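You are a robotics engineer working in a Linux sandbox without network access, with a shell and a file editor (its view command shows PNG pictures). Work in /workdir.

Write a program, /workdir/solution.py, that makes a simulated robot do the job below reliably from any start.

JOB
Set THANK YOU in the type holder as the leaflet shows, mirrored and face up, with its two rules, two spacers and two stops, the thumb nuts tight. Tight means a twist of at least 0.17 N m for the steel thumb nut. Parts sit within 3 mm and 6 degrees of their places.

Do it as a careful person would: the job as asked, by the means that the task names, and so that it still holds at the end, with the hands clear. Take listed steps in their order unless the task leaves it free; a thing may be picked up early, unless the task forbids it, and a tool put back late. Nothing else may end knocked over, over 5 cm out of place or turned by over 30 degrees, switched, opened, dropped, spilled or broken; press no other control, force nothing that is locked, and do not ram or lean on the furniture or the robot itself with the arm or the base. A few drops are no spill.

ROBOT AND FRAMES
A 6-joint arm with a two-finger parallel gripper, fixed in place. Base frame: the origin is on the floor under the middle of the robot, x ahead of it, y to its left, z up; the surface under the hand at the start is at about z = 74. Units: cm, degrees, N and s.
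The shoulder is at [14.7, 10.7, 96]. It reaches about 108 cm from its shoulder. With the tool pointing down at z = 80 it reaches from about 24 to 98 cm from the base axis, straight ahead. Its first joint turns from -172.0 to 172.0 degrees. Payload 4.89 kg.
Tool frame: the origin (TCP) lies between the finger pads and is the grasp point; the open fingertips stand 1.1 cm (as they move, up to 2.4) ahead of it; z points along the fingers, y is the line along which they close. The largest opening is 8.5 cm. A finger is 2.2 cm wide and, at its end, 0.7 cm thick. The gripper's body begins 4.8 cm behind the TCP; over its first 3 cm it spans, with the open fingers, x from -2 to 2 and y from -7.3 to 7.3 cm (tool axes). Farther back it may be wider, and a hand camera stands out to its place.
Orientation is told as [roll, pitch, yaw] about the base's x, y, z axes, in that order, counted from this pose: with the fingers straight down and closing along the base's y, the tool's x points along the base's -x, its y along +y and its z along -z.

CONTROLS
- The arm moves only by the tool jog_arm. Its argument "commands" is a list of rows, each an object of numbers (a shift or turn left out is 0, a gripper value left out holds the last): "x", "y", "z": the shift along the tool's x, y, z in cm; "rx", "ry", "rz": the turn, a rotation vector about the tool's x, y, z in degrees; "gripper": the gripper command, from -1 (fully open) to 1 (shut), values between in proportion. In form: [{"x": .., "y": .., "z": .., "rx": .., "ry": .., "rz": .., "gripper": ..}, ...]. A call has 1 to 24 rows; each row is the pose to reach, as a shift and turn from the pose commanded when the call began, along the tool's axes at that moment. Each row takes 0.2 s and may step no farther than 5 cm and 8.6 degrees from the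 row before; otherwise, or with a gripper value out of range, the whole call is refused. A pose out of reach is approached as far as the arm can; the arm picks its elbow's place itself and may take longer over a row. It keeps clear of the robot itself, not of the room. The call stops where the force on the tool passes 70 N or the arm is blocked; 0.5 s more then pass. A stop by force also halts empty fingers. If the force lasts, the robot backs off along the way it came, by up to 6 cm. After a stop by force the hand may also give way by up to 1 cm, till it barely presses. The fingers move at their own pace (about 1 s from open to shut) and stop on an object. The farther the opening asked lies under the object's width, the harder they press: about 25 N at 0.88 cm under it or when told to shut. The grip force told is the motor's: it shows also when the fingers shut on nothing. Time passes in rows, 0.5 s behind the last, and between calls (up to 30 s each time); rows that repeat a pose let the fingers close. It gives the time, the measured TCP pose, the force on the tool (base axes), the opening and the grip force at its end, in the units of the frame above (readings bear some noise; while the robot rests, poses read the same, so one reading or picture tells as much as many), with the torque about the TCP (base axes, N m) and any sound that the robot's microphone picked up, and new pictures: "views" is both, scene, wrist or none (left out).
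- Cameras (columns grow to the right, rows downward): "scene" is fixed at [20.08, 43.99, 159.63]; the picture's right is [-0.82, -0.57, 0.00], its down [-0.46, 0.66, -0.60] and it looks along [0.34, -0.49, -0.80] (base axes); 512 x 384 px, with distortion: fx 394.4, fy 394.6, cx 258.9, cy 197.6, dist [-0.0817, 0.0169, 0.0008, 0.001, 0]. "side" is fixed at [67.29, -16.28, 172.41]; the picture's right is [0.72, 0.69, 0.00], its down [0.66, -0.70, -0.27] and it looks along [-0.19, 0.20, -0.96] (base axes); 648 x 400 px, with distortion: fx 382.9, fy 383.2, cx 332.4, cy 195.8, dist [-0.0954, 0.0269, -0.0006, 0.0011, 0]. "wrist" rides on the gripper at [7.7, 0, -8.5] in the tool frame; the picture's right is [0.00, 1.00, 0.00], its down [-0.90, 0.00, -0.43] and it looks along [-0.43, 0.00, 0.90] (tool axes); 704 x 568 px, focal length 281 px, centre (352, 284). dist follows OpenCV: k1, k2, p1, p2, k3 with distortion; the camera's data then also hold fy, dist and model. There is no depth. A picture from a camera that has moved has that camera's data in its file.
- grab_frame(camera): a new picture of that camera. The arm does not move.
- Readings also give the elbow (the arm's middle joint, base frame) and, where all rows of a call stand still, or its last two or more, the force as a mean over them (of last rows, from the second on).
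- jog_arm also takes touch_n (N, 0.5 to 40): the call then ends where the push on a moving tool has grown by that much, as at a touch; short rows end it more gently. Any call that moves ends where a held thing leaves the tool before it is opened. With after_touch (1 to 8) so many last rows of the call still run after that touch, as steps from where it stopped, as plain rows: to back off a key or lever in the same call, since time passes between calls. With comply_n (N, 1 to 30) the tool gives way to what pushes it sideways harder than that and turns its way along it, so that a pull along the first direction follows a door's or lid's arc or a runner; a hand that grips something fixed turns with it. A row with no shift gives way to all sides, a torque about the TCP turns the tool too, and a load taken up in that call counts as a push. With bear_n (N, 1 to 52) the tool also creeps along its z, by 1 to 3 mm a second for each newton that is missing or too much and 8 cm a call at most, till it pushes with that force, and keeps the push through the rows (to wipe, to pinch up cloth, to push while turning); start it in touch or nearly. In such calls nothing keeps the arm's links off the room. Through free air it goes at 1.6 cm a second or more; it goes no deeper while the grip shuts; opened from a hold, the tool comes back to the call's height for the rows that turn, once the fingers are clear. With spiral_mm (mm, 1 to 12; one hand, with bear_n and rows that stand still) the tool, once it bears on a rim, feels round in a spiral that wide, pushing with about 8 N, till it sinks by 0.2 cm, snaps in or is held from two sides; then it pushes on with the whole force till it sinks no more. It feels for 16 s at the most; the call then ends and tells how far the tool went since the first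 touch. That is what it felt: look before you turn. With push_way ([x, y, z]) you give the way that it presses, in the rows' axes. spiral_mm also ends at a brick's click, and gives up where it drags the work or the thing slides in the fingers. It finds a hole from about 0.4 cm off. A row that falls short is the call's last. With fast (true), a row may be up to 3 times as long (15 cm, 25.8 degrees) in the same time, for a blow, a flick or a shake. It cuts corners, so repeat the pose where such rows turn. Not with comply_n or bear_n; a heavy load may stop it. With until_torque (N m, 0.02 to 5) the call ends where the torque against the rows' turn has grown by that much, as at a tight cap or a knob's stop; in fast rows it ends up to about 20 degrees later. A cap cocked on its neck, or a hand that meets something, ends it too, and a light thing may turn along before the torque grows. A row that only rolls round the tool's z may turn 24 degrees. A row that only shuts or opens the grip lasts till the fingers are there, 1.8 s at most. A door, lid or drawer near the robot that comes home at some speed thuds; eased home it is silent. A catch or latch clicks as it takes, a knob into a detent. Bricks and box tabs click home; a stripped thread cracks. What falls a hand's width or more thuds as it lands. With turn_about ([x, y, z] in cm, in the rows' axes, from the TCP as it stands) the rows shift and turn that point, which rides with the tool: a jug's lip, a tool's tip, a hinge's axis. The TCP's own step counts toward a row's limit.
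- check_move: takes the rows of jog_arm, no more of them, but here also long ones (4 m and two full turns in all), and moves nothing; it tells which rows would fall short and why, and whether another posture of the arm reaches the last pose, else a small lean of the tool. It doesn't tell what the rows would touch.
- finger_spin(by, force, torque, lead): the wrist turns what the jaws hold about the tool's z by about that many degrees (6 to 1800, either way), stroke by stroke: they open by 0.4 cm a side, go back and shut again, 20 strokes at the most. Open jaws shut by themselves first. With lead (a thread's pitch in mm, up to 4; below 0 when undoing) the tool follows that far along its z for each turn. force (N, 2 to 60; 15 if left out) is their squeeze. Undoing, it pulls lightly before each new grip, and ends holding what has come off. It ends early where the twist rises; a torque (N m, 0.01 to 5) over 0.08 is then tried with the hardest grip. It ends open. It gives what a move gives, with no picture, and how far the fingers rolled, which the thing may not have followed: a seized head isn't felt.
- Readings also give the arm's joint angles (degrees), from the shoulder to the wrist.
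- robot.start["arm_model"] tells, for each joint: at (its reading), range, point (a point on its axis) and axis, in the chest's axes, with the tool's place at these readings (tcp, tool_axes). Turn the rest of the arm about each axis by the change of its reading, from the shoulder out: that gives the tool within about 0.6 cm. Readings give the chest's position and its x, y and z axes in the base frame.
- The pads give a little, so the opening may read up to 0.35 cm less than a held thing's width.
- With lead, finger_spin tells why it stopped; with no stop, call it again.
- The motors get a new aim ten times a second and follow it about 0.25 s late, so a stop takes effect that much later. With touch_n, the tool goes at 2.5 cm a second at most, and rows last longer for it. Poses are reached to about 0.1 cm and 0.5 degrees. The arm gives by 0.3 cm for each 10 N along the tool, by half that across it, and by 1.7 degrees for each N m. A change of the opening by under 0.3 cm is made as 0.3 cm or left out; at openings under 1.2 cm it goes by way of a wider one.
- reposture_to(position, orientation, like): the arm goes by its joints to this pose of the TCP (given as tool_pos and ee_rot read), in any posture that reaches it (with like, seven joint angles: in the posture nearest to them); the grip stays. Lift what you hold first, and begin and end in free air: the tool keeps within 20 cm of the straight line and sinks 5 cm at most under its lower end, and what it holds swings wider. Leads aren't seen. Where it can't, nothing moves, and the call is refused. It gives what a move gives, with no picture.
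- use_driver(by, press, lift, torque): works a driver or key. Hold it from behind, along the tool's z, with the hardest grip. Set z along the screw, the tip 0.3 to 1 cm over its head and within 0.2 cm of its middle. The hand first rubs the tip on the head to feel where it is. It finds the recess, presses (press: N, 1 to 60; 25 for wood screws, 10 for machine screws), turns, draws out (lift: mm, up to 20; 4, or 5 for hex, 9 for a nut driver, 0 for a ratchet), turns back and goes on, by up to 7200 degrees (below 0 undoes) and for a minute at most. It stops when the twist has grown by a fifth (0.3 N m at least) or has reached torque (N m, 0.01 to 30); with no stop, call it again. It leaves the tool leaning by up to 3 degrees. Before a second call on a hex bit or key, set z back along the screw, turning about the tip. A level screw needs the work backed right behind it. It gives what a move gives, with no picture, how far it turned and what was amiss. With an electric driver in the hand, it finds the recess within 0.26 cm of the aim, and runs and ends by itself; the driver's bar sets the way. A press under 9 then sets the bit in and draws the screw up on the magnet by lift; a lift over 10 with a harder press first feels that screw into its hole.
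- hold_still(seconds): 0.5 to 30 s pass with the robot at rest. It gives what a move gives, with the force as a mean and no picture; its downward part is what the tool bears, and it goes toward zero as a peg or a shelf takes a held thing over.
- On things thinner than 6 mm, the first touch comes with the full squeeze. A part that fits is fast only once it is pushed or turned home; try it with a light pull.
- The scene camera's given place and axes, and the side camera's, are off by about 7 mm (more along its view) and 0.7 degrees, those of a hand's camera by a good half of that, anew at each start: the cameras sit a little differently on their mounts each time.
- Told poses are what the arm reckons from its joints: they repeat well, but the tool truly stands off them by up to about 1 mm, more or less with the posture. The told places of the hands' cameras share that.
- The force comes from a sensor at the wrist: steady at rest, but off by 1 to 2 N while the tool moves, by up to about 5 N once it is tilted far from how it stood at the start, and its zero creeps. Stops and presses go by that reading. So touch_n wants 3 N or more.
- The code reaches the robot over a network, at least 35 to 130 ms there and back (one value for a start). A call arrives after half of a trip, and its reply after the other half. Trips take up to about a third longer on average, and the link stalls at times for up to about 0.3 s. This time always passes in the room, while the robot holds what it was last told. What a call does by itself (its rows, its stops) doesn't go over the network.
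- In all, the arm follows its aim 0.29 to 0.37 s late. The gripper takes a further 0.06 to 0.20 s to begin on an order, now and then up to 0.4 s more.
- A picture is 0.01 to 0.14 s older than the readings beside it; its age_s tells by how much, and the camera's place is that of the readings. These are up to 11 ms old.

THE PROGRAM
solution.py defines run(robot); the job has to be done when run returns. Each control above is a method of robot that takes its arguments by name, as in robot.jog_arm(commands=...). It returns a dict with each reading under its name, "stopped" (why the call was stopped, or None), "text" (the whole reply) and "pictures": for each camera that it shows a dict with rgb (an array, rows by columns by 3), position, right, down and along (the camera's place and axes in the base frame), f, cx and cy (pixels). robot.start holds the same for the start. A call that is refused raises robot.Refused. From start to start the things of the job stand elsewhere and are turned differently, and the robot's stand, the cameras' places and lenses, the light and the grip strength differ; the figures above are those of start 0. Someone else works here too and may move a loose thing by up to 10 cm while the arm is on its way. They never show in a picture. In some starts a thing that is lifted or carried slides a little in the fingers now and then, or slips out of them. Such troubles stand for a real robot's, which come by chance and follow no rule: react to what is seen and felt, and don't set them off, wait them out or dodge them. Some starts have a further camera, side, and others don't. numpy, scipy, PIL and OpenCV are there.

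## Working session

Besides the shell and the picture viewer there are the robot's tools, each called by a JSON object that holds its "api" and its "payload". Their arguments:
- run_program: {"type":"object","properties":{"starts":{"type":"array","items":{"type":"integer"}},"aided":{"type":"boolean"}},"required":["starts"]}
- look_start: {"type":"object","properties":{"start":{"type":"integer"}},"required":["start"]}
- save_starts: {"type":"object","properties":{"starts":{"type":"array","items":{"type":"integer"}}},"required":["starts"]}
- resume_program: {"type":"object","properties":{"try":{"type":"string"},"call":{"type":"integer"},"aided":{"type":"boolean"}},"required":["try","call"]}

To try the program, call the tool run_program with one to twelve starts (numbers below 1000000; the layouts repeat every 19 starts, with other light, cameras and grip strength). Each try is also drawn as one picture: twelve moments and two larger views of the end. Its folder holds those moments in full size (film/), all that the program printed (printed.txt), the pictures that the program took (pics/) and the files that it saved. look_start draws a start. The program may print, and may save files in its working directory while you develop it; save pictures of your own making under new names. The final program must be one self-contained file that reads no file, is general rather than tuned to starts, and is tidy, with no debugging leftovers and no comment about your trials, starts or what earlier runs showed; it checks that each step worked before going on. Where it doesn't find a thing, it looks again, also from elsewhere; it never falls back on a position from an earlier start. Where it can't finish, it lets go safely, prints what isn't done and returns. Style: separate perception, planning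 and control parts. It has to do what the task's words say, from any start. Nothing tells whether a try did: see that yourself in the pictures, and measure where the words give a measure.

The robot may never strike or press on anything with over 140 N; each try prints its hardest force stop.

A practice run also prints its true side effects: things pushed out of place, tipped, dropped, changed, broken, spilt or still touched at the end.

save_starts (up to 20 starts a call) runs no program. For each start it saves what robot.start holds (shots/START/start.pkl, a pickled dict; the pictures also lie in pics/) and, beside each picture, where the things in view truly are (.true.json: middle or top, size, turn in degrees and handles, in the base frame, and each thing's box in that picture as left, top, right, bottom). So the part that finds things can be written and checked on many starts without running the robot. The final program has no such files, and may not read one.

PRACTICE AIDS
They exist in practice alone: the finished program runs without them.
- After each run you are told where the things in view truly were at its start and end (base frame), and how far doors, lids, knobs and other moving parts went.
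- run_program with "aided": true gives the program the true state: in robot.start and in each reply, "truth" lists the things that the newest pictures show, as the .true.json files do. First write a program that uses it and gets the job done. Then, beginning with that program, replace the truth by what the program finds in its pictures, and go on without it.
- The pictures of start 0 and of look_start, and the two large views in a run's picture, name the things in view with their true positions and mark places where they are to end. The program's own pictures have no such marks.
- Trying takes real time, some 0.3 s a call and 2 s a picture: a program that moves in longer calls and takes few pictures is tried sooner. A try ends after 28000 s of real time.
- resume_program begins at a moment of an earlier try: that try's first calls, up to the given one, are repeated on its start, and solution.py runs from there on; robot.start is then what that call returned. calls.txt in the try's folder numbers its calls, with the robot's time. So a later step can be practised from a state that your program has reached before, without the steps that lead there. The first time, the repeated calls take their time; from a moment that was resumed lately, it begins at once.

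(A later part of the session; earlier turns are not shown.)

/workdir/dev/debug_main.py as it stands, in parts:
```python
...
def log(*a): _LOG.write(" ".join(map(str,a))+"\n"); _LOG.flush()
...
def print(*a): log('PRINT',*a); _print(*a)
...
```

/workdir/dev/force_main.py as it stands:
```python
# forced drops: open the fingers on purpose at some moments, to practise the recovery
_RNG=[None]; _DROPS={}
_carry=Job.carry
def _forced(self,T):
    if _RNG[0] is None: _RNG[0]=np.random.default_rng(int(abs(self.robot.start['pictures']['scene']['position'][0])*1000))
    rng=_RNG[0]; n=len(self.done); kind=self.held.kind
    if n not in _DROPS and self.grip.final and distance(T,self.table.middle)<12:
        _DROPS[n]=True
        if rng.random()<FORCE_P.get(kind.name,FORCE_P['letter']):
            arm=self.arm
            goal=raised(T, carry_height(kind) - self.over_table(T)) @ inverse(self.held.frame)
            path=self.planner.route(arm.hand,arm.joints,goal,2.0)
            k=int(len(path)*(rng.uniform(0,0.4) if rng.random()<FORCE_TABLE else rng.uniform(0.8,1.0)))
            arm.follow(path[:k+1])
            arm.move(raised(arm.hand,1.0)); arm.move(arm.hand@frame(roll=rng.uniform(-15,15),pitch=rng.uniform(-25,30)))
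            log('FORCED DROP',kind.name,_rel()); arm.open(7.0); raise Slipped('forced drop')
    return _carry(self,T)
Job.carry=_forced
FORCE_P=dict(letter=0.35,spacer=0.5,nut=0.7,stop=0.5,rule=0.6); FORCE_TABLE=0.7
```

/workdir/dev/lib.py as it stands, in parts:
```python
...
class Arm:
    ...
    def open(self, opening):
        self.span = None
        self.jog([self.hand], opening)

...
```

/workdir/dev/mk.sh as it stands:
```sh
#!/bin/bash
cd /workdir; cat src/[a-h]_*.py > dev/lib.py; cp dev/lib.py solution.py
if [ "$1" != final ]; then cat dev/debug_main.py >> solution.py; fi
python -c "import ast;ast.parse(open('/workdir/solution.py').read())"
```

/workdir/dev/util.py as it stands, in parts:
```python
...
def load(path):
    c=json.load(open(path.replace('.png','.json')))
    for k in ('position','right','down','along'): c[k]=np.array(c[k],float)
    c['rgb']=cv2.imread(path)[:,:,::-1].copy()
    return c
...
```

```bash
cd /workdir && cat > dev/stats.py <<'E'
import sys,re,glob,numpy as np,collections
files=sum((sorted(glob.glob(f'/workdir/runs/{a}_*/log.txt')) for a in sys.argv[1:]),[])
C=collections.defaultdict(list)
for f in files:
    kind=None
    for l in open(f):
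        if l.startswith('STEP'): kind=l.split()[1]; kind=kind if len(kind)>1 else 'letter'
        w=l.split()
        if not w: continue
        if w[0] in('tip_in','slip_on','slide_in'): C[kind,'ok'].append(w[1]=='True')
        if w[0]=='measure_held': C[kind,'heldq'].append(float(w[1][1:]))
        if w[0]=='seen_in_place':
            v=[float(x) for x in re.findall(r'-?\d+\.?\d*(?:e-?\d+)?',l)]; C[kind,'seenq'].append(v[-1]); C[kind,'seend'].append(np.hypot(v[0],v[1])); C[kind,'seen'].append(w[1]=='True')
        if w[0]=='survey': C['all','found'].append(len(w)-1)
        if w[0]=='calibrate': C['all','cal'].append(float(w[-1]))
        if w[0]=='END': C['all','cpu'].append(float(w[-1]))
for k in sorted(C): v=np.array(C[k],float); print(k,len(v),'mean %.2f min %.2f p10 %.2f max %.2f'%(v.mean(),v.min(),np.percentile(v,10),v.max()))
E
python dev/stats.py 021; grep -h SLIP runs/021_*/log.txt | cut -c1-200 | sed 's/  */ /g'; grep -h -E "locate|search" runs/021_*/log.txt | cut -c1-110 | sed 's/  */ /g'
```

```text
('all', 'cal') 20 mean 0.94 min 0.89 p10 0.92 max 0.97
('all', 'cpu') 10 mean 25.50 min 18.00 p10 18.00 max 40.00
('all', 'found') 10 mean 18.00 min 18.00 p10 18.00 max 18.00
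('letter', 'heldq') 80 mean 0.97 min 0.85 p10 0.92 max 1.00
('letter', 'ok') 80 mean 1.00 min 1.00 p10 1.00 max 1.00
('letter', 'seen') 80 mean 1.00 min 1.00 p10 1.00 max 1.00
('letter', 'seend') 80 mean 0.04 min 0.00 p10 0.01 max 0.10
('letter', 'seenq') 80 mean 0.92 min 0.67 p10 0.80 max 1.00
('nut', 'heldq') 21 mean 0.69 min 0.65 p10 0.66 max 0.79
('nut', 'ok') 20 mean 1.00 min 1.00 p10 1.00 max 1.00
('nut', 'seen') 18 mean 1.00 min 1.00 p10 1.00 max 1.00
('nut', 'seend') 18 mean 0.03 min 0.01 p10 0.02 max 0.06
('nut', 'seenq') 18 mean 0.95 min 0.78 p10 0.87 max 1.00
('rule', 'heldq') 21 mean 0.95 min 0.89 p10 0.90 max 1.00
('rule', 'ok') 21 mean 0.95 min 0.00 p10 1.00 max 1.00
('rule', 'seen') 20 mean 1.00 min 1.00 p10 1.00 max 1.00
('rule', 'seend') 20 mean 0.05 min 0.02 p10 0.03 max 0.09
('rule', 'seenq') 20 mean 0.91 min 0.73 p10 0.85 max 0.99
('spacer', 'heldq') 20 mean 0.92 min 0.77 p10 0.81 max 1.00
('spacer', 'ok') 20 mean 1.00 min 1.00 p10 1.00 max 1.00
('spacer', 'seen') 20 mean 1.00 min 1.00 p10 1.00 max 1.00
('spacer', 'seend') 20 mean 0.03 min 0.00 p10 0.02 max 0.06
('spacer', 'seenq') 20 mean 0.94 min 0.78 p10 0.84 max 1.00
('stop', 'heldq') 20 mean 0.85 min 0.74 p10 0.76 max 0.94
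('stop', 'ok') 20 mean 1.00 min 1.00 p10 1.00 max 1.00
('stop', 'seen') 20 mean 1.00 min 1.00 p10 1.00 max 1.00
('stop', 'seend') 20 mean 0.04 min 0.01 p10 0.01 max 0.07
('stop', 'seenq') 20 mean 0.83 min 0.73 p10 0.77 max 0.96
 SLIP from P[-43.772 -14.289 4.211 0.3 -0.2 -18.476] to P[-5.51 2.108 4.059 0. 0.5 -0.376] t 99.0 104.2 stopped in row 22: the held thing left the tool; the commanded pose is now t
 SLIP from P[ 11.863 4.021 4.181 -0.1 -0.3 -56.876] to P[ 5.929 1.686 4.182 0.2 -0.4 -33.276] t 275.1 276.5 stopped in row 4: the held thing left the tool; the commanded pose is
 SLIP from P[ 25.667 -7.414 4.19 0.3 0.1 -22.776] to P[ 18.339 -4.475 4.232 0.2 -0.2 -17.976] t 409.3 410.8 stopped in row 5: the held thing left the tool; the commanded pose is
 SLIP from P[ 9.223 -17.553 4.66 0.3 -0. -145.476] to P[ 4.197 -13.338 4.577 0. -0.1 144.224] t 513.2 515.8 stopped in row 9: the held thing left the tool; the commanded p
 SLIP from P[ 6.257 1.26 -0. 0.1 -0.1 0.324] to P[ 6.277 1.29 4.25 0.1 -0.1 0.324] t 553.8 555.4 stopped in row 4: the held thing left the tool; the commanded pose is now the mea
 SLIP from P[-30.519 -12.015 4.127 0.1 0.4 121.747] to P[-25.882 -7.79 4.198 0.1 0.3 96.747] t 54.1 55.7 stopped in row 4: the held thing left the tool; the commanded pose is n
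 SLIP from P[ -8.587 -19.535 -0.001 -0.2 0.2 -41.253] to P[ -8.587 -19.545 4.259 -0.2 0.2 -41.253] t 191.0 192.6 stopped in row 4: the held thing left the tool; the commanded pose is
 SLIP from P[-44.632 8.158 4.3 0.1 -0. 0.461] to P[-28.55 7.941 4.179 0.2 0.3 -0.039] t 140.4 142.7 stopped in row 9: the held thing left the tool; the commanded pose is
 SLIP from P[ 7.253 4.008 0.018 -0.2 0.1 -38.539] to P[ 7.267 4.023 4.248 -0.1 0.1 -38.639] t 424.6 425.9 stopped in row 4: the held thing left the tool; the commanded pose is
 SLIP from P[-15.026 -2.285 4.2 0.1 -0. -0.139] to P[-24.487 -4.049 4.23 0.1 -0. -0.139] t 730.3 732.3 stopped in row 6: the held thing left the tool; the commanded pose is
 search K q0.88 insp False [-13.358 11.453 1.17 ]
 locate nut at [15.52 -3.901] q0.75 mid [15.518 -3.925 0.664] up [-0.032 0.014 0.999] world [ 73.039 -47.
 search nut q0.75 insp True [15.518 -3.925 0.664]
 search N q0.93 insp False [ 3.437 -12.005 1.17 ]
 locate nut at [-17.236 -3.081] q0.39 mid [-17.61 -4.444 1.485] up [ 0. -0.998 -0.068] world [57.478 
 locate nut at [-15.072 2.357] q0.75 mid [-14.931 2.301 2.15 ] up [ 0.028 -0.003 1. ] world [64.227 
 search nut q0.75 insp True [-14.931 2.301 2.15 ]
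 locate nut at [-17.363 -5.941] q0.71 mid [-14.953 -2.287 2.165] up [0.05 0.021 0.999] world [59.639 13.
 search nut q0.71 insp True [-14.953 -2.287 2.165]
 search A q0.93 insp False [ -8.588 -15.968 1.17 ]
 locate A at [-7.472 2.345] q0.84 mid [-7.359 2.376 2.079] up [-0.871 -0. -0.49 ] world [69.397 5.745 
 search A q0.84 insp True [-7.359 2.376 2.079]
 locate A at [ -8.704 -15.848] q0.88 mid [ -8.624 -15.851 1.141] up [-1. 0.006 0.001] world [51.171 7
 search A q0.88 insp True [ -8.624 -15.851 1.141]
 search A q0.92 insp False [ -8.533 -15.947 1.17 ]
 locate spacer at [10.179 3.478] q0.87 mid [10.178 3.485 0.996] up [0.002 0.002 1. ] world [ 70.499 -11.
 search spacer q0.87 insp True [10.178 3.485 0.996]
 locate spacer at [23.143 -6.932] q0.85 mid [23.141 -6.919 1.002] up [0.005 0.006 1. ] world [ 60.09 -24.
 search spacer q0.85 insp True [23.141 -6.919 1.002]
 search stop q0.79 insp False [ 5.965 -14.49 0.975]
 locate nut at [6.151 0.328] q0.70 mid [6.183 0.308 0.641] up [0.012 0.002 1. ] world [67.324 -7.797 74.6 
 search nut q0.70 insp True [6.183 0.308 0.641]
 search H q0.56 insp False [-28.696 0.921 1.17 ]
 search stop q0.80 insp False [7.506 3.984 0.975]
 locate nut at [7.454 4.023] q0.73 mid [7.483 4.025 0.633] up [0.033 0.031 0.999] world [ 76.001 -24.081 74.
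 search nut q0.73 insp True [7.483 4.025 0.633]
 locate T at [-27.746 -12.437] q0.88 mid [-27.645 -12.741 0.928] up [ 1. -0.014 -0.006] world [49.197 11
 search T q0.88 insp True [-27.645 -12.741 0.928]
 search T q0.87 insp False [-28.415 -15.987 1.17 ]
 search N q0.96 insp False [ -9.489 -20.56 1.17 ]
 search H q0.91 insp False [-24.961 7.154 1.17 ]
 locate N at [-31.753 7.497] q0.83 mid [-31.663 7.416 1.1 ] up [1. 0.008 0.002] world [79.415 15.07
 search N q0.83 insp True [-31.663 7.416 1.1 ]
 search N q0.93 insp False [-32.502 4.02 1.17 ]
 search K q0.92 insp False [-32.465 4.056 1.17 ]
 locate spacer at [7.298 4.006] q0.90 mid [7.277 4.047 0.992] up [0.005 0. 1. ] world [ 76.072 -23.87 
 search spacer q0.90 insp True [7.277 4.047 0.992]
 locate spacer at [7.256 4.006] q0.86 mid [7.238 4.021 0.997] up [ 0.006 -0.002 1. ] world [ 76.046 -23.83
 search spacer q0.86 insp True [7.238 4.021 0.997]
 locate nut at [-23.211 -3.609] q0.66 mid [-23.209 -3.588 0.637] up [0.001 0.049 0.999] world [68.417 6.
 search nut q0.66 insp True [-23.209 -3.588 0.637]
```

```bash
cd /workdir && bash dev/mk.sh && sed -i 's/^FORCE_P=.*/FORCE_P=dict(letter=0.4,spacer=0.5,nut=0.7,stop=0.6,rule=0.6); FORCE_TABLE=0.4/' dev/force_main.py && cat dev/force_main.py >> solution.py
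```

```text
(no output)
```

{"api": "run_program", "payload": {"starts": [10,11,12,13,14,15,16,17]}}

```text
start 10: the program ran to its end; ended at 1240 s after 506 calls; force stops 0; side effects: none; picture: runs/026_start10/film.png
truly, at the start (base frame, cm): brass letter t middle [67.1, 13.1, 75.2], turned 18.0 degrees; brass letter h middle [60.8, -12.9, 75.2], turned -113.0 degrees; brass letter a middle [57.2, 39.1, 75.2], turned 136.0 degrees; brass letter n middle [59.4, 17.8, 75.2], turned 11.0 degrees; brass letter k middle [38.1, 23.6, 75.2], turned -19.0 degrees; blank spacer middle [56.8, -22.4, 75.0], turned 153.0 degrees; brass letter y middle [65.9, 26.9, 75.2], turned -163.0 degrees; brass letter o middle [50.5, 18.3, 75.2], turned 118.0 degrees; brass letter u middle [73.3, 5.8, 75.2], turned -63.0 degrees; blank spacer middle [51.2, -10.1, 75.0], turned -32.0 degrees; brass rule middle [76.1, -25.0, 75.2], turned 151.0 degrees; line stop middle [72.6, 12.2, 75.0], turned 90.0 degrees; brass rule middle [38.2, -18.6, 75.2], turned -56.0 degrees; line stop middle [46.7, 6.7, 75.0], turned -92.0 degrees; steel thumb nut middle [70.1, -36.8, 74.6], turned 29.0 degrees; steel thumb nut middle [51.8, -19.0, 74.6], turned 38.0 degrees
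truly, at the end (base frame, cm): brass letter t middle [64.3, -5.7, 75.8], turned -90.0 degrees; brass letter h middle [64.3, -3.8, 75.8], turned -90.0 degrees; brass letter a middle [64.3, -1.7, 75.8], turned -90.0 degrees; brass letter n middle [64.3, 0.5, 75.8], turned -90.0 degrees; brass letter k middle [64.3, 2.5, 75.8], turned -90.0 degrees; blank spacer middle [59.7, 2.4, 75.6], turned 90.0 degrees; brass letter y middle [59.7, -3.7, 75.8], turned -90.0 degrees; brass letter o middle [59.7, -1.5, 75.8], turned -90.0 degrees; brass letter u middle [59.7, 0.5, 75.8], turned -90.0 degrees; blank spacer middle [59.7, -5.6, 75.6], turned -168.0 degrees; brass rule middle [68.3, -1.6, 75.8], turned 90.0 degrees; line stop middle [64.3, 6.5, 75.6], turned -90.0 degrees; brass rule middle [55.8, -1.6, 75.8], turned 90.0 degrees; line stop middle [59.7, 6.5, 75.6], turned -90.0 degrees; steel thumb nut middle [59.7, 8.3, 76.1], turned 36.0 degrees; steel thumb nut middle [64.3, 8.3, 76.1], turned 44.0 degrees
T on the first line's side: forced drop
K on the first line's side: forced drop
spacer on the second line's side: forced drop
stop on the first line's side: forced drop
stop on the first line's side: the fingers missed the stop
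stop on the second line's side: forced drop
nut on the second line's side: forced drop
rule on the second line's side: forced drop
THANK YOU is set.

start 11: the program ran to its end; ended at 2070 s after 886 calls; force stops 0; side effects: none; picture: runs/026_start11/film.png
truly, at the start (base frame, cm): brass letter t middle [68.3, 23.3, 75.2], turned -67.0 degrees; brass letter h middle [82.1, 20.8, 75.2], turned 69.0 degrees; brass letter a middle [57.3, 12.3, 75.2], turned 41.0 degrees; brass letter n middle [58.9, 6.1, 75.2], turned 48.0 degrees; brass letter k middle [64.0, 29.7, 75.2], turned 101.0 degrees; blank spacer middle [49.1, 8.1, 75.0], turned -161.0 degrees; brass letter y middle [50.1, 18.5, 75.2], turned -81.0 degrees; brass letter o middle [65.8, -9.4, 75.2], turned -131.0 degrees; brass letter u middle [59.4, 21.4, 75.2], turned -32.0 degrees; blank spacer middle [61.1, -4.8, 75.0], turned 114.0 degrees; brass rule middle [56.2, -21.7, 75.2], turned 103.0 degrees; line stop middle [85.3, -28.7, 75.0], turned 161.0 degrees; brass rule middle [81.0, -8.8, 75.2], turned 59.0 degrees; line stop middle [91.2, -21.8, 75.0], turned 117.0 degrees; steel thumb nut middle [60.6, 1.0, 74.6], turned -77.0 degrees; steel thumb nut middle [83.5, 12.0, 74.6], turned -71.0 degrees
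truly, at the end (base frame, cm): brass letter t middle [74.3, -0.7, 75.8], turned -90.0 degrees; brass letter h middle [74.3, 1.2, 75.8], turned -90.0 degrees; brass letter a middle [74.3, 3.3, 75.8], turned -90.0 degrees; brass letter n middle [74.3, 5.5, 75.8], turned -90.0 degrees; brass letter k middle [74.3, 7.5, 75.8], turned -90.0 degrees; blank spacer middle [69.7, 7.5, 75.6], turned -90.0 degrees; brass letter y middle [69.7, 1.4, 75.8], turned -90.0 degrees; brass letter o middle [69.7, 3.5, 75.8], turned 90.0 degrees; brass letter u middle [69.7, 5.5, 75.8], turned -90.0 degrees; blank spacer middle [69.7, -0.6, 75.6], turned 92.0 degrees; brass rule middle [65.7, 3.4, 75.8], turned 90.0 degrees; line stop middle [69.7, 11.5, 75.6], turned -90.0 degrees; brass rule middle [78.3, 3.4, 75.8], turned 90.0 degrees; line stop middle [74.3, 11.5, 75.6], turned -90.0 degrees; steel thumb nut middle [69.7, 13.3, 76.1], turned -120.0 degrees; steel thumb nut middle [74.3, 13.3, 76.1], turned -48.0 degrees
T on the first line's side: forced drop
H on the first line's side: the part slipped out of the fingers
H on the first line's side: forced drop
A on the first line's side: the part slipped out of the fingers
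spacer on the second line's side: forced drop
O on the second line's side: forced drop
O on the second line's side: the O could not be grasped where it lay
U on the second line's side: forced drop
nut on the first line's side: forced drop
rule on the first line's side: forced drop
rule on the second line's side: forced drop
rule on the second line's side: the rule is not seen well in the fingers
rule on the second line's side: the part slipped out of the fingers
rule on the second line's side: the rule could not be grasped where it lay
rule on the second line's side: the rule could not be grasped where it lay
rule on the second line's side: the rule could not be grasped where it lay
rule on the second line's side: the rule could not be grasped where it lay
rule on the second line's side: the rule could not be grasped where it lay
rule on the second line's side: the part slipped out of the fingers
THANK YOU is set.

start 12: the program ran to its end; ended at 1589 s after 671 calls; force stops 0; side effects: none; picture: runs/026_start12/film.png
truly, at the start (base frame, cm): brass letter t middle [53.9, 13.8, 75.2], turned -117.0 degrees; brass letter h middle [82.3, 41.4, 75.2], turned -168.0 degrees; brass letter a middle [61.5, 21.9, 75.2], turned 112.0 degrees; brass letter n middle [52.7, 20.6, 75.2], turned 29.0 degrees; brass letter k middle [55.1, 27.6, 75.2], turned -55.0 degrees; blank spacer middle [40.5, -9.2, 75.0], turned 107.0 degrees; brass letter y middle [76.5, 6.0, 75.2], turned -76.0 degrees; brass letter o middle [57.9, 40.5, 75.2], turned 65.0 degrees; brass letter u middle [73.1, 31.8, 75.2], turned -119.0 degrees; blank spacer middle [59.7, -25.4, 75.0], turned -71.0 degrees; brass rule middle [54.6, -11.4, 75.2], turned -85.0 degrees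; line stop middle [76.8, -28.0, 75.0], turned 87.0 degrees; brass rule middle [43.3, 4.9, 75.2], turned 11.0 degrees; line stop middle [75.5, -10.4, 75.0], turned -48.0 degrees; steel thumb nut middle [68.0, -8.0, 74.6], turned -116.0 degrees; steel thumb nut middle [68.9, -19.8, 74.6], turned -107.0 degrees
truly, at the end (base frame, cm): brass letter t middle [69.3, -0.7, 75.8], turned -90.0 degrees; brass letter h middle [69.3, 1.2, 75.8], turned 90.0 degrees; brass letter a middle [69.3, 3.3, 75.8], turned -90.0 degrees; brass letter n middle [69.3, 5.5, 75.8], turned 90.0 degrees; brass letter k middle [69.3, 7.5, 75.8], turned -90.0 degrees; blank spacer middle [64.7, -0.6, 75.6], turned -64.0 degrees; brass letter y middle [64.7, 1.4, 75.8], turned -90.0 degrees; brass letter o middle [64.7, 3.5, 75.8], turned 90.0 degrees; brass letter u middle [64.7, 5.5, 75.8], turned -90.0 degrees; blank spacer middle [64.7, 7.4, 75.6], turned 87.0 degrees; brass rule middle [73.3, 3.5, 75.8], turned 90.0 degrees; line stop middle [64.7, 11.6, 75.6], turned -90.0 degrees; brass rule middle [60.8, 3.4, 75.8], turned 90.0 degrees; line stop middle [69.3, 11.5, 75.6], turned -90.0 degrees; steel thumb nut middle [69.3, 13.3, 76.1], turned -109.0 degrees; steel thumb nut middle [64.7, 13.3, 76.1], turned -71.0 degrees
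H on the first line's side: forced drop
K on the first line's side: forced drop
spacer on the second line's side: forced drop
spacer on the second line's side: the part slipped out of the fingers
spacer on the second line's side: the part slipped out of the fingers
stop on the first line's side: the part slipped out of the fingers
stop on the second line's side: forced drop
nut on the first line's side: forced drop
rule on the first line's side: forced drop
rule on the second line's side: forced drop
THANK YOU is set.

start 13: the program ran to its end; ended at 1882 s after 861 calls; force stops 0; side effects: none; picture: runs/026_start13/film.png
truly, at the start (base frame, cm): brass letter t middle [78.8, 36.0, 75.2], turned 57.0 degrees; brass letter h middle [74.3, 30.6, 75.2], turned -113.0 degrees; brass letter a middle [52.0, 12.1, 75.2], turned 147.0 degrees; brass letter n middle [54.4, 22.0, 75.2], turned 81.0 degrees; brass letter k middle [60.8, 17.9, 75.2], turned 113.0 degrees; blank spacer middle [82.1, 11.9, 75.0], turned 64.0 degrees; brass letter y middle [87.7, 41.8, 75.2], turned 139.0 degrees; brass letter o middle [55.6, 2.9, 75.2], turned 148.0 degrees; brass letter u middle [81.1, 42.5, 75.2], turned 136.0 degrees; blank spacer middle [57.6, 9.3, 75.0], turned -132.0 degrees; brass rule middle [81.5, -11.1, 75.2], turned 93.0 degrees; line stop middle [91.9, -24.3, 75.0], turned 171.0 degrees; brass rule middle [70.5, -6.6, 75.2], turned -178.0 degrees; line stop middle [66.8, -11.9, 75.0], turned 14.0 degrees; steel thumb nut middle [56.7, -17.7, 74.6], turned -71.0 degrees; steel thumb nut middle [72.1, -22.5, 74.6], turned -2.0 degrees
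truly, at the end (base frame, cm): brass letter t middle [74.3, -0.7, 75.8], turned -90.0 degrees; brass letter h middle [74.3, 1.2, 75.8], turned -90.0 degrees; brass letter a middle [74.3, 3.3, 75.8], turned -90.0 degrees; brass letter n middle [74.3, 5.5, 75.8], turned 90.0 degrees; brass letter k middle [74.3, 7.5, 75.8], turned -90.0 degrees; blank spacer middle [69.7, -0.6, 75.6], turned 99.0 degrees; brass letter y middle [69.7, 1.4, 75.8], turned -92.0 degrees; brass letter o middle [69.7, 3.6, 75.8], turned 90.0 degrees; brass letter u middle [69.7, 5.7, 75.8], turned -90.0 degrees; blank spacer middle [69.7, 7.6, 75.6], turned 90.0 degrees; brass rule middle [65.8, 3.4, 75.8], turned 90.0 degrees; line stop middle [69.7, 11.5, 75.6], turned -90.0 degrees; brass rule middle [78.3, 3.4, 75.8], turned -90.0 degrees; line stop middle [74.3, 11.6, 75.6], turned -90.0 degrees; steel thumb nut middle [74.3, 13.3, 76.1], turned -19.0 degrees; steel thumb nut middle [69.7, 13.3, 76.1], turned 120.0 degrees
T on the first line's side: forced drop
K on the first line's side: forced drop
K on the first line's side: the K could not be grasped where it lay
spacer on the second line's side: forced drop
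spacer on the second line's side: the fingers missed the spacer
spacer on the second line's side: the fingers missed the spacer
spacer on the second line's side: forced drop
stop on the second line's side: forced drop
nut on the first line's side: forced drop
nut on the first line's side: the nut is not seen well in the fingers
nut on the second line's side: forced drop
rule on the first line's side: forced drop
rule on the second line's side: forced drop
THANK YOU is set.

start 14: the program ran to its end; ended at 1894 s after 879 calls; force stops 0; side effects: none; picture: runs/026_start14/film.png
truly, at the start (base frame, cm): brass letter t middle [47.9, -9.1, 75.2], turned -60.0 degrees; brass letter h middle [47.9, 2.3, 75.2], turned -125.0 degrees; brass letter a middle [72.2, 17.5, 75.2], turned -91.0 degrees; brass letter n middle [54.9, -8.3, 75.2], turned -56.0 degrees; brass letter k middle [75.9, 28.2, 75.2], turned -54.0 degrees; blank spacer middle [71.8, -22.7, 75.0], turned -71.0 degrees; brass letter y middle [52.8, 5.8, 75.2], turned 126.0 degrees; brass letter o middle [76.7, 1.3, 75.2], turned -85.0 degrees; brass letter u middle [62.6, 9.3, 75.2], turned -106.0 degrees; blank spacer middle [64.8, -24.4, 75.0], turned 45.0 degrees; brass rule middle [61.4, -47.9, 75.2], turned 31.0 degrees; line stop middle [44.7, -24.9, 75.0], turned -169.0 degrees; brass rule middle [73.8, -32.4, 75.2], turned 25.0 degrees; line stop middle [56.6, -27.2, 75.0], turned -166.0 degrees; steel thumb nut middle [76.5, -17.7, 74.6], turned -154.0 degrees; steel thumb nut middle [87.3, -46.4, 74.6], turned 103.0 degrees
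truly, at the end (base frame, cm): brass letter t middle [69.3, -15.7, 75.8], turned -90.0 degrees; brass letter h middle [69.3, -13.8, 75.8], turned -90.0 degrees; brass letter a middle [69.3, -11.7, 75.8], turned -90.0 degrees; brass letter n middle [69.3, -9.5, 75.8], turned -90.0 degrees; brass letter k middle [69.3, -7.5, 75.8], turned -90.0 degrees; blank spacer middle [64.7, -15.6, 75.6], turned -90.0 degrees; brass letter y middle [64.7, -13.6, 75.8], turned -90.0 degrees; brass letter o middle [64.7, -11.5, 75.8], turned -90.0 degrees; brass letter u middle [64.7, -9.5, 75.8], turned -90.0 degrees; blank spacer middle [64.7, -7.6, 75.6], turned 90.0 degrees; brass rule middle [60.7, -11.6, 75.8], turned 90.0 degrees; line stop middle [64.7, -3.5, 75.6], turned -90.0 degrees; brass rule middle [73.3, -11.5, 75.8], turned -90.0 degrees; line stop middle [69.3, -3.6, 75.6], turned -90.0 degrees; steel thumb nut middle [69.3, -1.7, 76.1], turned -94.0 degrees; steel thumb nut middle [64.7, -1.7, 76.1], turned 104.0 degrees
A on the first line's side: forced drop
A on the first line's side: the part slipped out of the fingers
N on the first line's side: forced drop
N on the first line's side: the part slipped out of the fingers
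spacer on the second line's side: forced drop
O on the second line's side: forced drop
U on the second line's side: forced drop
spacer on the second line's side: forced drop
stop on the first line's side: forced drop
stop on the second line's side: forced drop
nut on the first line's side: forced drop
nut on the first line's side: the part slipped out of the fingers
nut on the second line's side: forced drop
nut on the second line's side: the fingers missed the nut
rule on the first line's side: forced drop
rule on the first line's side: the part slipped out of the fingers
rule on the first line's side: the part slipped out of the fingers
THANK YOU is set.

start 15: the program ran to its end; ended at 1552 s after 661 calls; force stops 0; side effects: none; picture: runs/026_start15/film.png
truly, at the start (base frame, cm): brass letter t middle [20.6, 87.8, 75.2], turned 23.0 degrees; brass letter h middle [27.5, 83.0, 75.2], turned -62.0 degrees; brass letter a middle [17.0, 74.4, 75.2], turned -155.0 degrees; brass letter n middle [26.1, 68.5, 75.2], turned -152.0 degrees; brass letter k middle [29.0, 89.2, 75.2], turned -77.0 degrees; blank spacer middle [41.6, 48.5, 75.0], turned 167.0 degrees; brass letter y middle [36.0, 82.5, 75.2], turned 160.0 degrees; brass letter o middle [28.2, 72.4, 75.2], turned -128.0 degrees; brass letter u middle [54.9, 62.5, 75.2], turned -115.0 degrees; blank spacer middle [71.7, 54.2, 75.0], turned 91.0 degrees; brass rule middle [31.6, 57.2, 75.2], turned -108.0 degrees; line stop middle [61.9, 59.6, 75.0], turned -136.0 degrees; brass rule middle [44.4, 54.6, 75.2], turned 124.0 degrees; line stop middle [72.3, 45.8, 75.0], turned 16.0 degrees; steel thumb nut middle [55.4, 51.7, 74.6], turned 117.0 degrees; steel thumb nut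 middle [28.3, 47.1, 74.6], turned -18.0 degrees
truly, at the end (base frame, cm): brass letter t middle [49.5, 69.7, 75.8], turned -45.0 degrees; brass letter h middle [48.2, 71.1, 75.8], turned -45.0 degrees; brass letter a middle [46.7, 72.5, 75.8], turned -45.0 degrees; brass letter n middle [45.1, 74.1, 75.8], turned 135.0 degrees; brass letter k middle [43.7, 75.5, 75.8], turned -45.0 degrees; blank spacer middle [46.2, 66.5, 75.6], turned -45.0 degrees; brass letter y middle [44.8, 67.9, 75.8], turned -45.0 degrees; brass letter o middle [43.3, 69.4, 75.8], turned -45.0 degrees; brass letter u middle [41.8, 70.9, 75.8], turned -45.0 degrees; blank spacer middle [40.5, 72.3, 75.6], turned 136.0 degrees; brass rule middle [40.5, 66.6, 75.8], turned -45.0 degrees; line stop middle [40.9, 78.3, 75.6], turned -45.0 degrees; brass rule middle [49.4, 75.4, 75.8], turned -45.0 degrees; line stop middle [37.6, 75.1, 75.6], turned -45.0 degrees; steel thumb nut middle [39.6, 79.6, 76.1], turned 62.0 degrees; steel thumb nut middle [36.3, 76.4, 76.1], turned -14.0 degrees
H on the first line's side: the fingers missed the H
A on the first line's side: forced drop
spacer on the second line's side: forced drop
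spacer on the second line's side: forced drop
stop on the first line's side: forced drop
nut on the first line's side: forced drop
nut on the second line's side: forced drop
rule on the first line's side: forced drop
rule on the second line's side: forced drop
THANK YOU is set.

start 16: the program ran to its end; ended at 232 s after 141 calls; force stops 0; side effects: none; picture: runs/026_start16/film.png
truly, at the start (base frame, cm): brass letter t middle [65.1, -2.2, 75.2], turned 104.0 degrees; brass letter h middle [78.4, 2.8, 75.2], turned 41.0 degrees; brass letter a middle [57.8, 28.0, 75.2], turned 42.0 degrees; brass letter n middle [40.9, 22.2, 75.2], turned -95.0 degrees; brass letter k middle [76.2, 42.3, 75.2], turned -80.0 degrees; blank spacer middle [53.7, 4.1, 75.0], turned 59.0 degrees; brass letter y middle [76.3, 32.0, 75.2], turned 58.0 degrees; brass letter o middle [78.3, 10.2, 75.2], turned -90.0 degrees; brass letter u middle [73.2, 37.6, 75.2], turned -76.0 degrees; blank spacer middle [78.9, -7.6, 75.0], turned -99.0 degrees; brass rule middle [77.8, -18.4, 75.2], turned 133.0 degrees; line stop middle [51.6, 15.5, 75.0], turned -119.0 degrees; brass rule middle [45.3, -3.7, 75.2], turned -131.0 degrees; line stop middle [60.7, -21.9, 75.0], turned -98.0 degrees; steel thumb nut middle [87.1, -16.9, 74.6], turned -88.0 degrees; steel thumb nut middle [53.2, -10.7, 74.6], turned 6.0 degrees
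truly, at the end (base frame, cm): brass letter t middle [69.3, 4.3, 75.8], turned -90.0 degrees; brass letter h middle [69.3, 6.2, 75.8], turned 90.0 degrees; brass letter a middle [64.1, 22.5, 75.4], turned 87.0 degrees; brass letter n middle [40.9, 22.2, 75.2], turned -95.0 degrees; brass letter k middle [76.2, 42.3, 75.2], turned -80.0 degrees; blank spacer middle [53.7, 4.1, 75.0], turned 59.0 degrees; brass letter y middle [76.3, 32.0, 75.2], turned 58.0 degrees; brass letter o middle [78.3, 10.2, 75.2], turned -90.0 degrees; brass letter u middle [73.2, 37.6, 75.2], turned -76.0 degrees; blank spacer middle [78.9, -7.6, 75.0], turned -99.0 degrees; brass rule middle [77.8, -18.4, 75.2], turned 133.0 degrees; line stop middle [51.6, 15.5, 75.0], turned -119.0 degrees; brass rule middle [45.3, -3.7, 75.2], turned -131.0 degrees; line stop middle [60.7, -21.9, 75.0], turned -98.0 degrees; steel thumb nut middle [87.1, -16.9, 74.6], turned -88.0 degrees; steel thumb nut middle [53.2, -10.7, 74.6], turned 6.0 degrees
T on the first line's side: forced drop
A on the first line's side: forced drop
A on the first line's side: the A is no longer where it was
A on the first line's side: the A is no longer where it was
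A on the first line's side: the A is no longer where it was
A on the first line's side: the A is no longer where it was
A on the first line's side: the A is no longer where it was
A on the first line's side: the A is no longer where it was
A on the first line's side: the A is no longer where it was
A on the first line's side: the A is no longer where it was
A on the first line's side: the A is no longer where it was
Stopped: the A on the first line's side could not be set
Not done: A on the first line's side; N on the first line's side; K on the first line's side; spacer on the second line's side; Y on the second line's side; O on the second line's side; U on the second line's side; spacer on the second line's side; stop on the first line's side; stop on the second line's side; nut on the first line's side; nut on the second line's side; rule on the first line's side; rule on the second line's side

start 17: the program ran to its end; ended at 1661 s after 745 calls; force stops 0; side effects: none; picture: runs/026_start17/film.png
truly, at the start (base frame, cm): brass letter t middle [78.1, -38.0, 75.2], turned -140.0 degrees; brass letter h middle [59.5, -11.9, 75.2], turned 175.0 degrees; brass letter a middle [88.5, -14.2, 75.2], turned 26.0 degrees; brass letter n middle [83.1, -34.6, 75.2], turned 42.0 degrees; brass letter k middle [83.5, -24.7, 75.2], turned 3.0 degrees; blank spacer middle [58.1, -18.0, 75.0], turned 116.0 degrees; brass letter y middle [90.8, -23.7, 75.2], turned -75.0 degrees; brass letter o middle [81.2, -6.7, 75.2], turned 118.0 degrees; brass letter u middle [58.8, -1.6, 75.2], turned -175.0 degrees; blank spacer middle [48.5, -41.3, 75.0], turned -82.0 degrees; brass rule middle [40.4, -31.6, 75.2], turned -93.0 degrees; line stop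 middle [59.8, -61.4, 75.0], turned 136.0 degrees; brass rule middle [54.8, -25.5, 75.2], turned -36.0 degrees; line stop middle [53.4, -47.4, 75.0], turned -70.0 degrees; steel thumb nut middle [49.0, -52.3, 74.6], turned -104.0 degrees; steel thumb nut middle [51.7, -69.8, 74.6], turned 100.0 degrees
truly, at the end (base frame, cm): brass letter t middle [62.6, -42.5, 75.8], turned -135.0 degrees; brass letter h middle [64.0, -41.1, 75.8], turned -135.0 degrees; brass letter a middle [65.5, -39.6, 75.8], turned -135.0 degrees; brass letter n middle [67.0, -38.1, 75.8], turned 45.0 degrees; brass letter k middle [68.4, -36.6, 75.8], turned -135.0 degrees; blank spacer middle [65.1, -33.4, 75.6], turned 45.0 degrees; brass letter y middle [60.8, -37.7, 75.8], turned -135.0 degrees; brass letter o middle [62.3, -36.2, 75.8], turned 45.0 degrees; brass letter u middle [63.8, -34.7, 75.8], turned -135.0 degrees; blank spacer middle [59.5, -39.1, 75.6], turned -135.0 degrees; brass rule middle [59.5, -33.4, 75.8], turned -135.0 degrees; line stop middle [68.0, -30.5, 75.6], turned -135.0 degrees; brass rule middle [68.3, -42.3, 75.8], turned -135.0 degrees; line stop middle [71.2, -33.8, 75.6], turned -135.0 degrees; steel thumb nut middle [72.6, -32.5, 76.1], turned -154.0 degrees; steel thumb nut middle [69.3, -29.3, 76.1], turned 106.0 degrees
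T on the first line's side: forced drop
A on the first line's side: forced drop
Y on the second line's side: forced drop
O on the second line's side: forced drop
U on the second line's side: forced drop
stop on the second line's side: forced drop
nut on the first line's side: forced drop
nut on the second line's side: forced drop
nut on the second line's side: the part slipped out of the fingers
rule on the first line's side: forced drop
rule on the second line's side: forced drop
THANK YOU is set.
```

```bash
cd /workdir && grep -A40 "STEP A" runs/026_start16/log.txt | cut -c1-170 | sed 's/  */ /g' | head -30; ls runs/026_start16/pics | tail -8; echo; grep -A300 "STEP rule on the second" runs/026_start11/log.txt | cut -c1-170 | sed 's/  */ /g' | grep -v -E "look #|measure_holder|search rule" | head -70
```

```text
STEP A on the first line's side
 plan_grasp A q0.88 r34 [57.841 28.042 74.03 0. -0. 41.958] -> hand [57.7 27.9 77.6 0. -0. 42. ] c0.0 span 2.54 final True open 4.2
 look #21 t=130
 plan_grasp A q0.93 r22 [57.86 28.023 74.03 0. -0. 42.345] -> hand [57.7 27.9 77.6 0. -0. 42.3] c0.0 span 2.54 final True open 4.2
 feel [-0. -0. -3.5] 6 -> False H[-24.567 -9.229 3.54 -0.1 -0.3 132.405] F[-0.3, -0.1, 0.4]
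 grip True 2.54 2.51 43.8
FORCED DROP A P[-20.475 -5.031 5.327 -6.8 -13.7 101.205]
PRINT A on the first line's side: forced drop
 look #22 t=148
 search A q0.82 insp False [-19.529 -2.837 1.17 ]
 plan_grasp A q0.82 r23 [64.212 22.891 74.03 0. -0. 89.153] -> hand [64.2 22.7 77.6 0. -0. 89.2] c0.0 span 2.54 final True open 4.2
 look #23 t=152
PRINT A on the first line's side: the A is no longer where it was
 look #24 t=158
 search A q0.67 insp False [-19.568 -2.889 1.17 ]
 plan_grasp A q0.67 r22 [64.16 22.93 74.03 0. -0. 86.555] -> hand [64.2 22.8 77.6 0. -0. 86.6] c0.0 span 2.54 final True open 4.2
 look #25 t=161
PRINT A on the first line's side: the A is no longer where it was
 look #26 t=167
 search A q0.74 insp False [-19.558 -2.893 1.17 ]
 plan_grasp A q0.74 r22 [64.155 22.92 74.03 0. -0. 86.524] -> hand [64.1 22.8 77.6 0. -0. 86.5] c0.0 span 2.54 final True open 4.2
 look #27 t=171
PRINT A on the first line's side: the A is no longer where it was
 look #28 t=176
 search A q0.64 insp False [-19.556 -2.873 1.17 ]
 plan_grasp A q0.64 r22 [64.176 22.918 74.03 0. -0. 88.17 ] -> hand [64.2 22.8 77.6 0. -0. 88.2] c0.0 span 2.54 final True open 4.2
 look #29 t=180
PRINT A on the first line's side: the A is no longer where it was
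 look #30 t=186
 search A q0.71 insp False [-19.552 -2.859 1.17 ]
158_wrist.json
158_wrist.png
160_wrist.json
160_wrist.png
164_wrist.json
164_wrist.png
167_wrist.json
167_wrist.png

STEP rule on the second line's side
 plan_grasp rule q0.97 r31 [ 56.222 -21.739 74. 0. -0. 103.346] -> hand [ 56.2 -21.7 77.6 0. -0. -76.7] c0.0 span 1.27 final True open 3.0
 plan_grasp rule q0.88 r22 [ 56.233 -21.708 74. 0. -0. 103.346] -> hand [ 56.2 -21.7 77.6 0. -0. -76.7] c0.0 span 1.27 final True open 3.0
 feel [-0. -0. -3.51] 6 -> False H[ 20.073 -15.756 3.54 -0.3 -0.2 13.51 ] F[0.1, 0.6, -1.0]
 grip True 1.27 1.28 35.3
FORCED DROP rule P[ 18.45 -13.206 6.405 6.1 -23.8 11.71 ]
PRINT rule on the second line's side: forced drop
 locate rule at [17.452 -8.962] q0.95 mid [17.474 -8.946 0.68 ] up [-0.002 -1. -0.006] world [ 63.04 -19.102 74.679]
 plan_grasp rule q0.95 r15 [ 64.21 -19.082 74.687 -90.353 0.107 90.997] -> hand [ 63. -18.3 76.8 0.4 -20.1 -89.1] c24.0 span 2.34 final False open 4.0
 feel [ 0.02 0. -3.49] 6 -> False H[ 16.631 -8.937 2.84 0.6 -19.9 1.01 ] F[0.0, 0.5, 0.8]
 grip True 2.34 2.31 34.8
 feel [ 0. 0. -5.78] 4 -> True P[ 11.492 -6.765 5.007 -117.412 -89.775 -151.56 ] F[4.1, 2.8, -0.6]
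 put_down H[13.671 -7.848 14.88 -0.4 70. 0.41 ]
 locate rule at [11.002 -8.246] q0.86 mid [11.486 -7.961 5.049] up [-1. 0.001 -0.001] world [ 64.027 -13.115 79.049]
 plan_grasp rule q0.86 r15 [ 65.196 -13.088 79.051 132.426 89.9 -46.232] -> hand [ 61.9 -13.2 80.8 0.1 50.1 -178.6] c0.9 span 1.27 final False open 3.0
 feel [ 0. -0.01 -6.99] 6 -> False H[ 11.492 -10.118 6.8 0.1 50. -88.79 ] F[0.9, 2.5, 1.7]
 grip True 1.27 1.28 34.8
 feel [ 0. 0. -5.83] 4 -> True P[ 11.315 -8.065 0.003 -0.077 0.1 -88.754] F[1.6, 0.1, -3.1]
 put_down H[ 11.351 -6.278 12.31 0. -39.8 -88.69 ]
 plan_grasp rule q0.93 r23 [ 63.845 -12.971 74. 0. -0. 1.191] -> hand [ 63.8 -13. 77.6 0. -0. 1.2] c0.0 span 1.27 final True open 3.0
 plan_grasp rule q0.91 r22 [ 63.817 -13.009 74. 0. -0. 1.261] -> hand [ 63.8 -13. 77.6 0. -0. 1.3] c0.0 span 1.27 final True open 3.0
 feel [-0. -0. -3.44] 6 -> False H[11.391 -8.108 3.62 0.2 0.1 91.11 ] F[1.0, 0.8, -1.2]
 grip True 1.27 1.28 35.0
 measure_held q0.37 [ 0.767 0.022 -0.447 0.002 -12.161 -0.009]
PRINT rule on the second line's side: the rule is not seen well in the fingers
 SLIP from P[-5.669 -6.327 5.05 -0.1 0.1 0.11 ] to P[-5.829 -6.717 4.91 -0.1 0.1 0.21 ] t 1598.5 1599.4 stopped in row 1: the held thing left the tool; t
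PRINT rule on the second line's side: the part slipped out of the fingers
 locate rule at [-5.087 -5.18 ] q0.70 mid [-5.263 -5.162 2.312] up [-0.001 -0.993 0.121] world [66.828 3.633 76.312]
 feel [ 0. 0. -7.2] 4 -> True H[-5.209 -5.121 5.27 -0.2 0.1 0.01 ] F[0.5, 0.7, -0.3]
PRINT rule on the second line's side: the rule could not be grasped where it lay
 locate rule at [-5.408 -5.765] q0.74 mid [-5.378 -5.666 2.276] up [-0. -1. 0.007] world [66.325 3.749 76.276]
 feel [ 0. 0. -7.2] 4 -> True H[-5.379 -5.701 5.25 -0.1 0.1 0.01 ] F[0.6, 0.6, -1.2]
PRINT rule on the second line's side: the rule could not be grasped where it lay
 locate rule at [-5.289 -5.721] q0.72 mid [-5.348 -5.657 2.28 ] up [ 0.001 -1. 0.015] world [66.334 3.719 76.28 ]
 feel [ 0. 0. -7.2] 4 -> True H[-5.299 -5.641 5.28 0.2 -0.2 -0.19 ] F[0.4, 0.9, 1.0]
PRINT rule on the second line's side: the rule could not be grasped where it lay
 locate rule at [-5.41 -5.724] q0.74 mid [-5.364 -5.647 2.275] up [-0.001 1. 0.007] world [66.344 3.735 76.275]
 feel [ 0. 0. -7.2] 4 -> True H[-5.369 -5.731 5.25 0. -0.1 -0.29 ] F[0.9, 0.8, -1.4]
PRINT rule on the second line's side: the rule could not be grasped where it lay
 locate rule at [-5.341 -5.799] q0.74 mid [-5.379 -5.687 2.263] up [ 0.001 -1. 0.015] world [66.304 3.75 76.263]
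 feel [ 0. 0. -7.2] 4 -> True H[-5.429 -5.681 5.27 0.1 0.4 0.11 ] F[0.1, 0.6, -0.6]
PRINT rule on the second line's side: the rule could not be grasped where it lay
 locate rule at [-5.427 -6.278] q0.77 mid [-5.332 -6.277 2.29 ] up [-0.06 0.841 -0.537] world [65.714 3.703 76.29 ]
 plan_grasp rule q0.77 r15 [ 66.701 3.703 76.918 122.547 3.443 -87.811] -> hand [ 64.2 6.5 78.7 38.2 -29.7 -111.3] c27.9 span 2.34 final False open 4.0
 feel [ 1.89 -0. -2.97] 6 -> False H[ -8.089 -7.851 4.67 38.4 -29.6 -21.49 ] F[-0.1, 0.6, 2.5]
 grip True 2.34 2.12 35.3
 feel [ 0. 0. -5.85] 4 -> True P[ -8.028 -14.896 4.981 -142.016 89.837 106.34 ] F[3.2, 2.2, -1.1]
 put_down H[ -6.057 -16.991 16.96 0.2 50. -21.49 ]
 locate rule at [ -9.535 -15.923] q0.89 mid [ -8.485 -15.873 5.077] up [-1. -0. -0.001] world [56.119 6.858 79.077]
 plan_grasp rule q0.89 r15 [ 55.04 7.311 79.079 -162.417 89.917 174.807] -> hand [ 58.1 6. 80.9 -0. 50.1 -22.8] c0.9 span 1.27 final False open 3.0
 feel [-0. -0. -6.97] 6 -> False H[ -7.578 -13.851 6.96 0.1 50. 67.51 ] F[2.5, 0.7, -0.7]
 grip True 1.27 1.28 34.5
 SLIP from P[ -8.93 -17.01 9.958 32.798 89.881 100.231] to P[ -8.5 -15.975 5.048 -0.153 -0. 67.281] t 1946.5 1950.3 stopped in row 16: the held thing lef
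PRINT rule on the second line's side: the part slipped out of the fingers
 locate rule at [ -7.325 -17.116] q0.79 mid [ -7.171 -17.224 0.698] up [-0.002 1. 0.006] world [54.767 5.544 74.698]
 plan_grasp rule q0.79 r15 [ 55.116 6.661 74.691 89.656 0.127 -17.371] -> hand [ 54. 5.8 76.8 -0.4 -19.9 -17.2] c24.0 span 2.34 final False open 4.0
 feel [-0.01 -0.02 -3.49] 6 -> False H[ -7.437 -17.931 2.83 -0.5 -19.9 72.71 ] F[0.0, 1.0, 0.1]
 grip True 2.34 2.31 34.9
 feel [ 0. 0. -5.82] 4 -> True P[ -9.549 -15.617 5.057 135.946 89.857 118.675] F[4.1, 0.1, 0.9]
 put_down H[ -7.798 -13.891 14.84 0.3 69.9 73.01 ]
 locate rule at [ -8.666 -16.837] q0.91 mid [ -8.449 -15.998 5.115] up [-1. 0.001 -0.006] world [55.993 6.821 79.115]
 plan_grasp rule q0.91 r15 [ 56.348 7.936 79.122 174.482 89.675 66.807] -> hand [ 55.3 4.8 80.9 0. 50.3 -107.6] c0.9 span 1.27 final False open 3.0
 feel [ 0. -0. -7.] 6 -> False H[ -6.507 -16.691 6.87 0.3 50.2 -17.19 ] F[3.1, 1.9, -1.7]
 grip True 1.27 1.28 35.1
 feel [ 0. 0. -5.87] 4 -> True P[ -8.409 -15.9 0.07 0.153 -0.1 -17.961] F[0.2, -0.5, 0.2]
 put_down H[-10.047 -15.392 12.22 0.3 -40. -17.99 ]
 plan_grasp rule q0.95 r22 [56.053 6.645 74. 0. -0. 72.04 ] -> hand [56.1 6.6 77.6 0. -0. 72. ] c0.0 span 1.27 final True open 3.0
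 plan_grasp rule q0.96 r22 [56.07 6.622 74. 0. -0. 72.002] -> hand [56.1 6.6 77.6 0. -0. 72. ] c0.0 span 1.27 final True open 3.0
 feel [-0. -0. -3.54] 6 -> False H[ -8.197 -15.921 3.59 -0.1 -0. 161.81 ] F[0.1, 0.2, -0.9]
 grip True 1.27 1.28 34.7
```

```bash
cd /workdir && dev/r <<'E'
import pickle,glob,cv2,numpy as np
from lib import *
tiles=[]
for run in ('021_start19','026_start12','026_start10','026_start11'):
    d=pickle.load(open(f'/workdir/runs/{run}/log.pkl','rb'))
    fs=sorted(glob.glob(f'/workdir/runs/{run}/pics/*_wrist.png'),key=lambda f:int(f.split('/')[-1].split('_')[0]))
    fs=fs[len(fs)-len(d['pics']):]
    row=[]
    for f,p in zip(fs,d['pics']):
        if p['held'] and p['held'][0]=='spacer':
            im=cv2.imread(f); row.append(cv2.resize(im[270:400,287:417],None,fx=2.5,fy=2.5,interpolation=cv2.INTER_CUBIC))
    print(run,len(row)); tiles.append(np.vstack(row[-2:]))
cv2.imwrite('/tmp/sp.png',np.hstack(tiles))
E
```

```text
021_start19 2
026_start12 2
026_start10 2
026_start11 2
```

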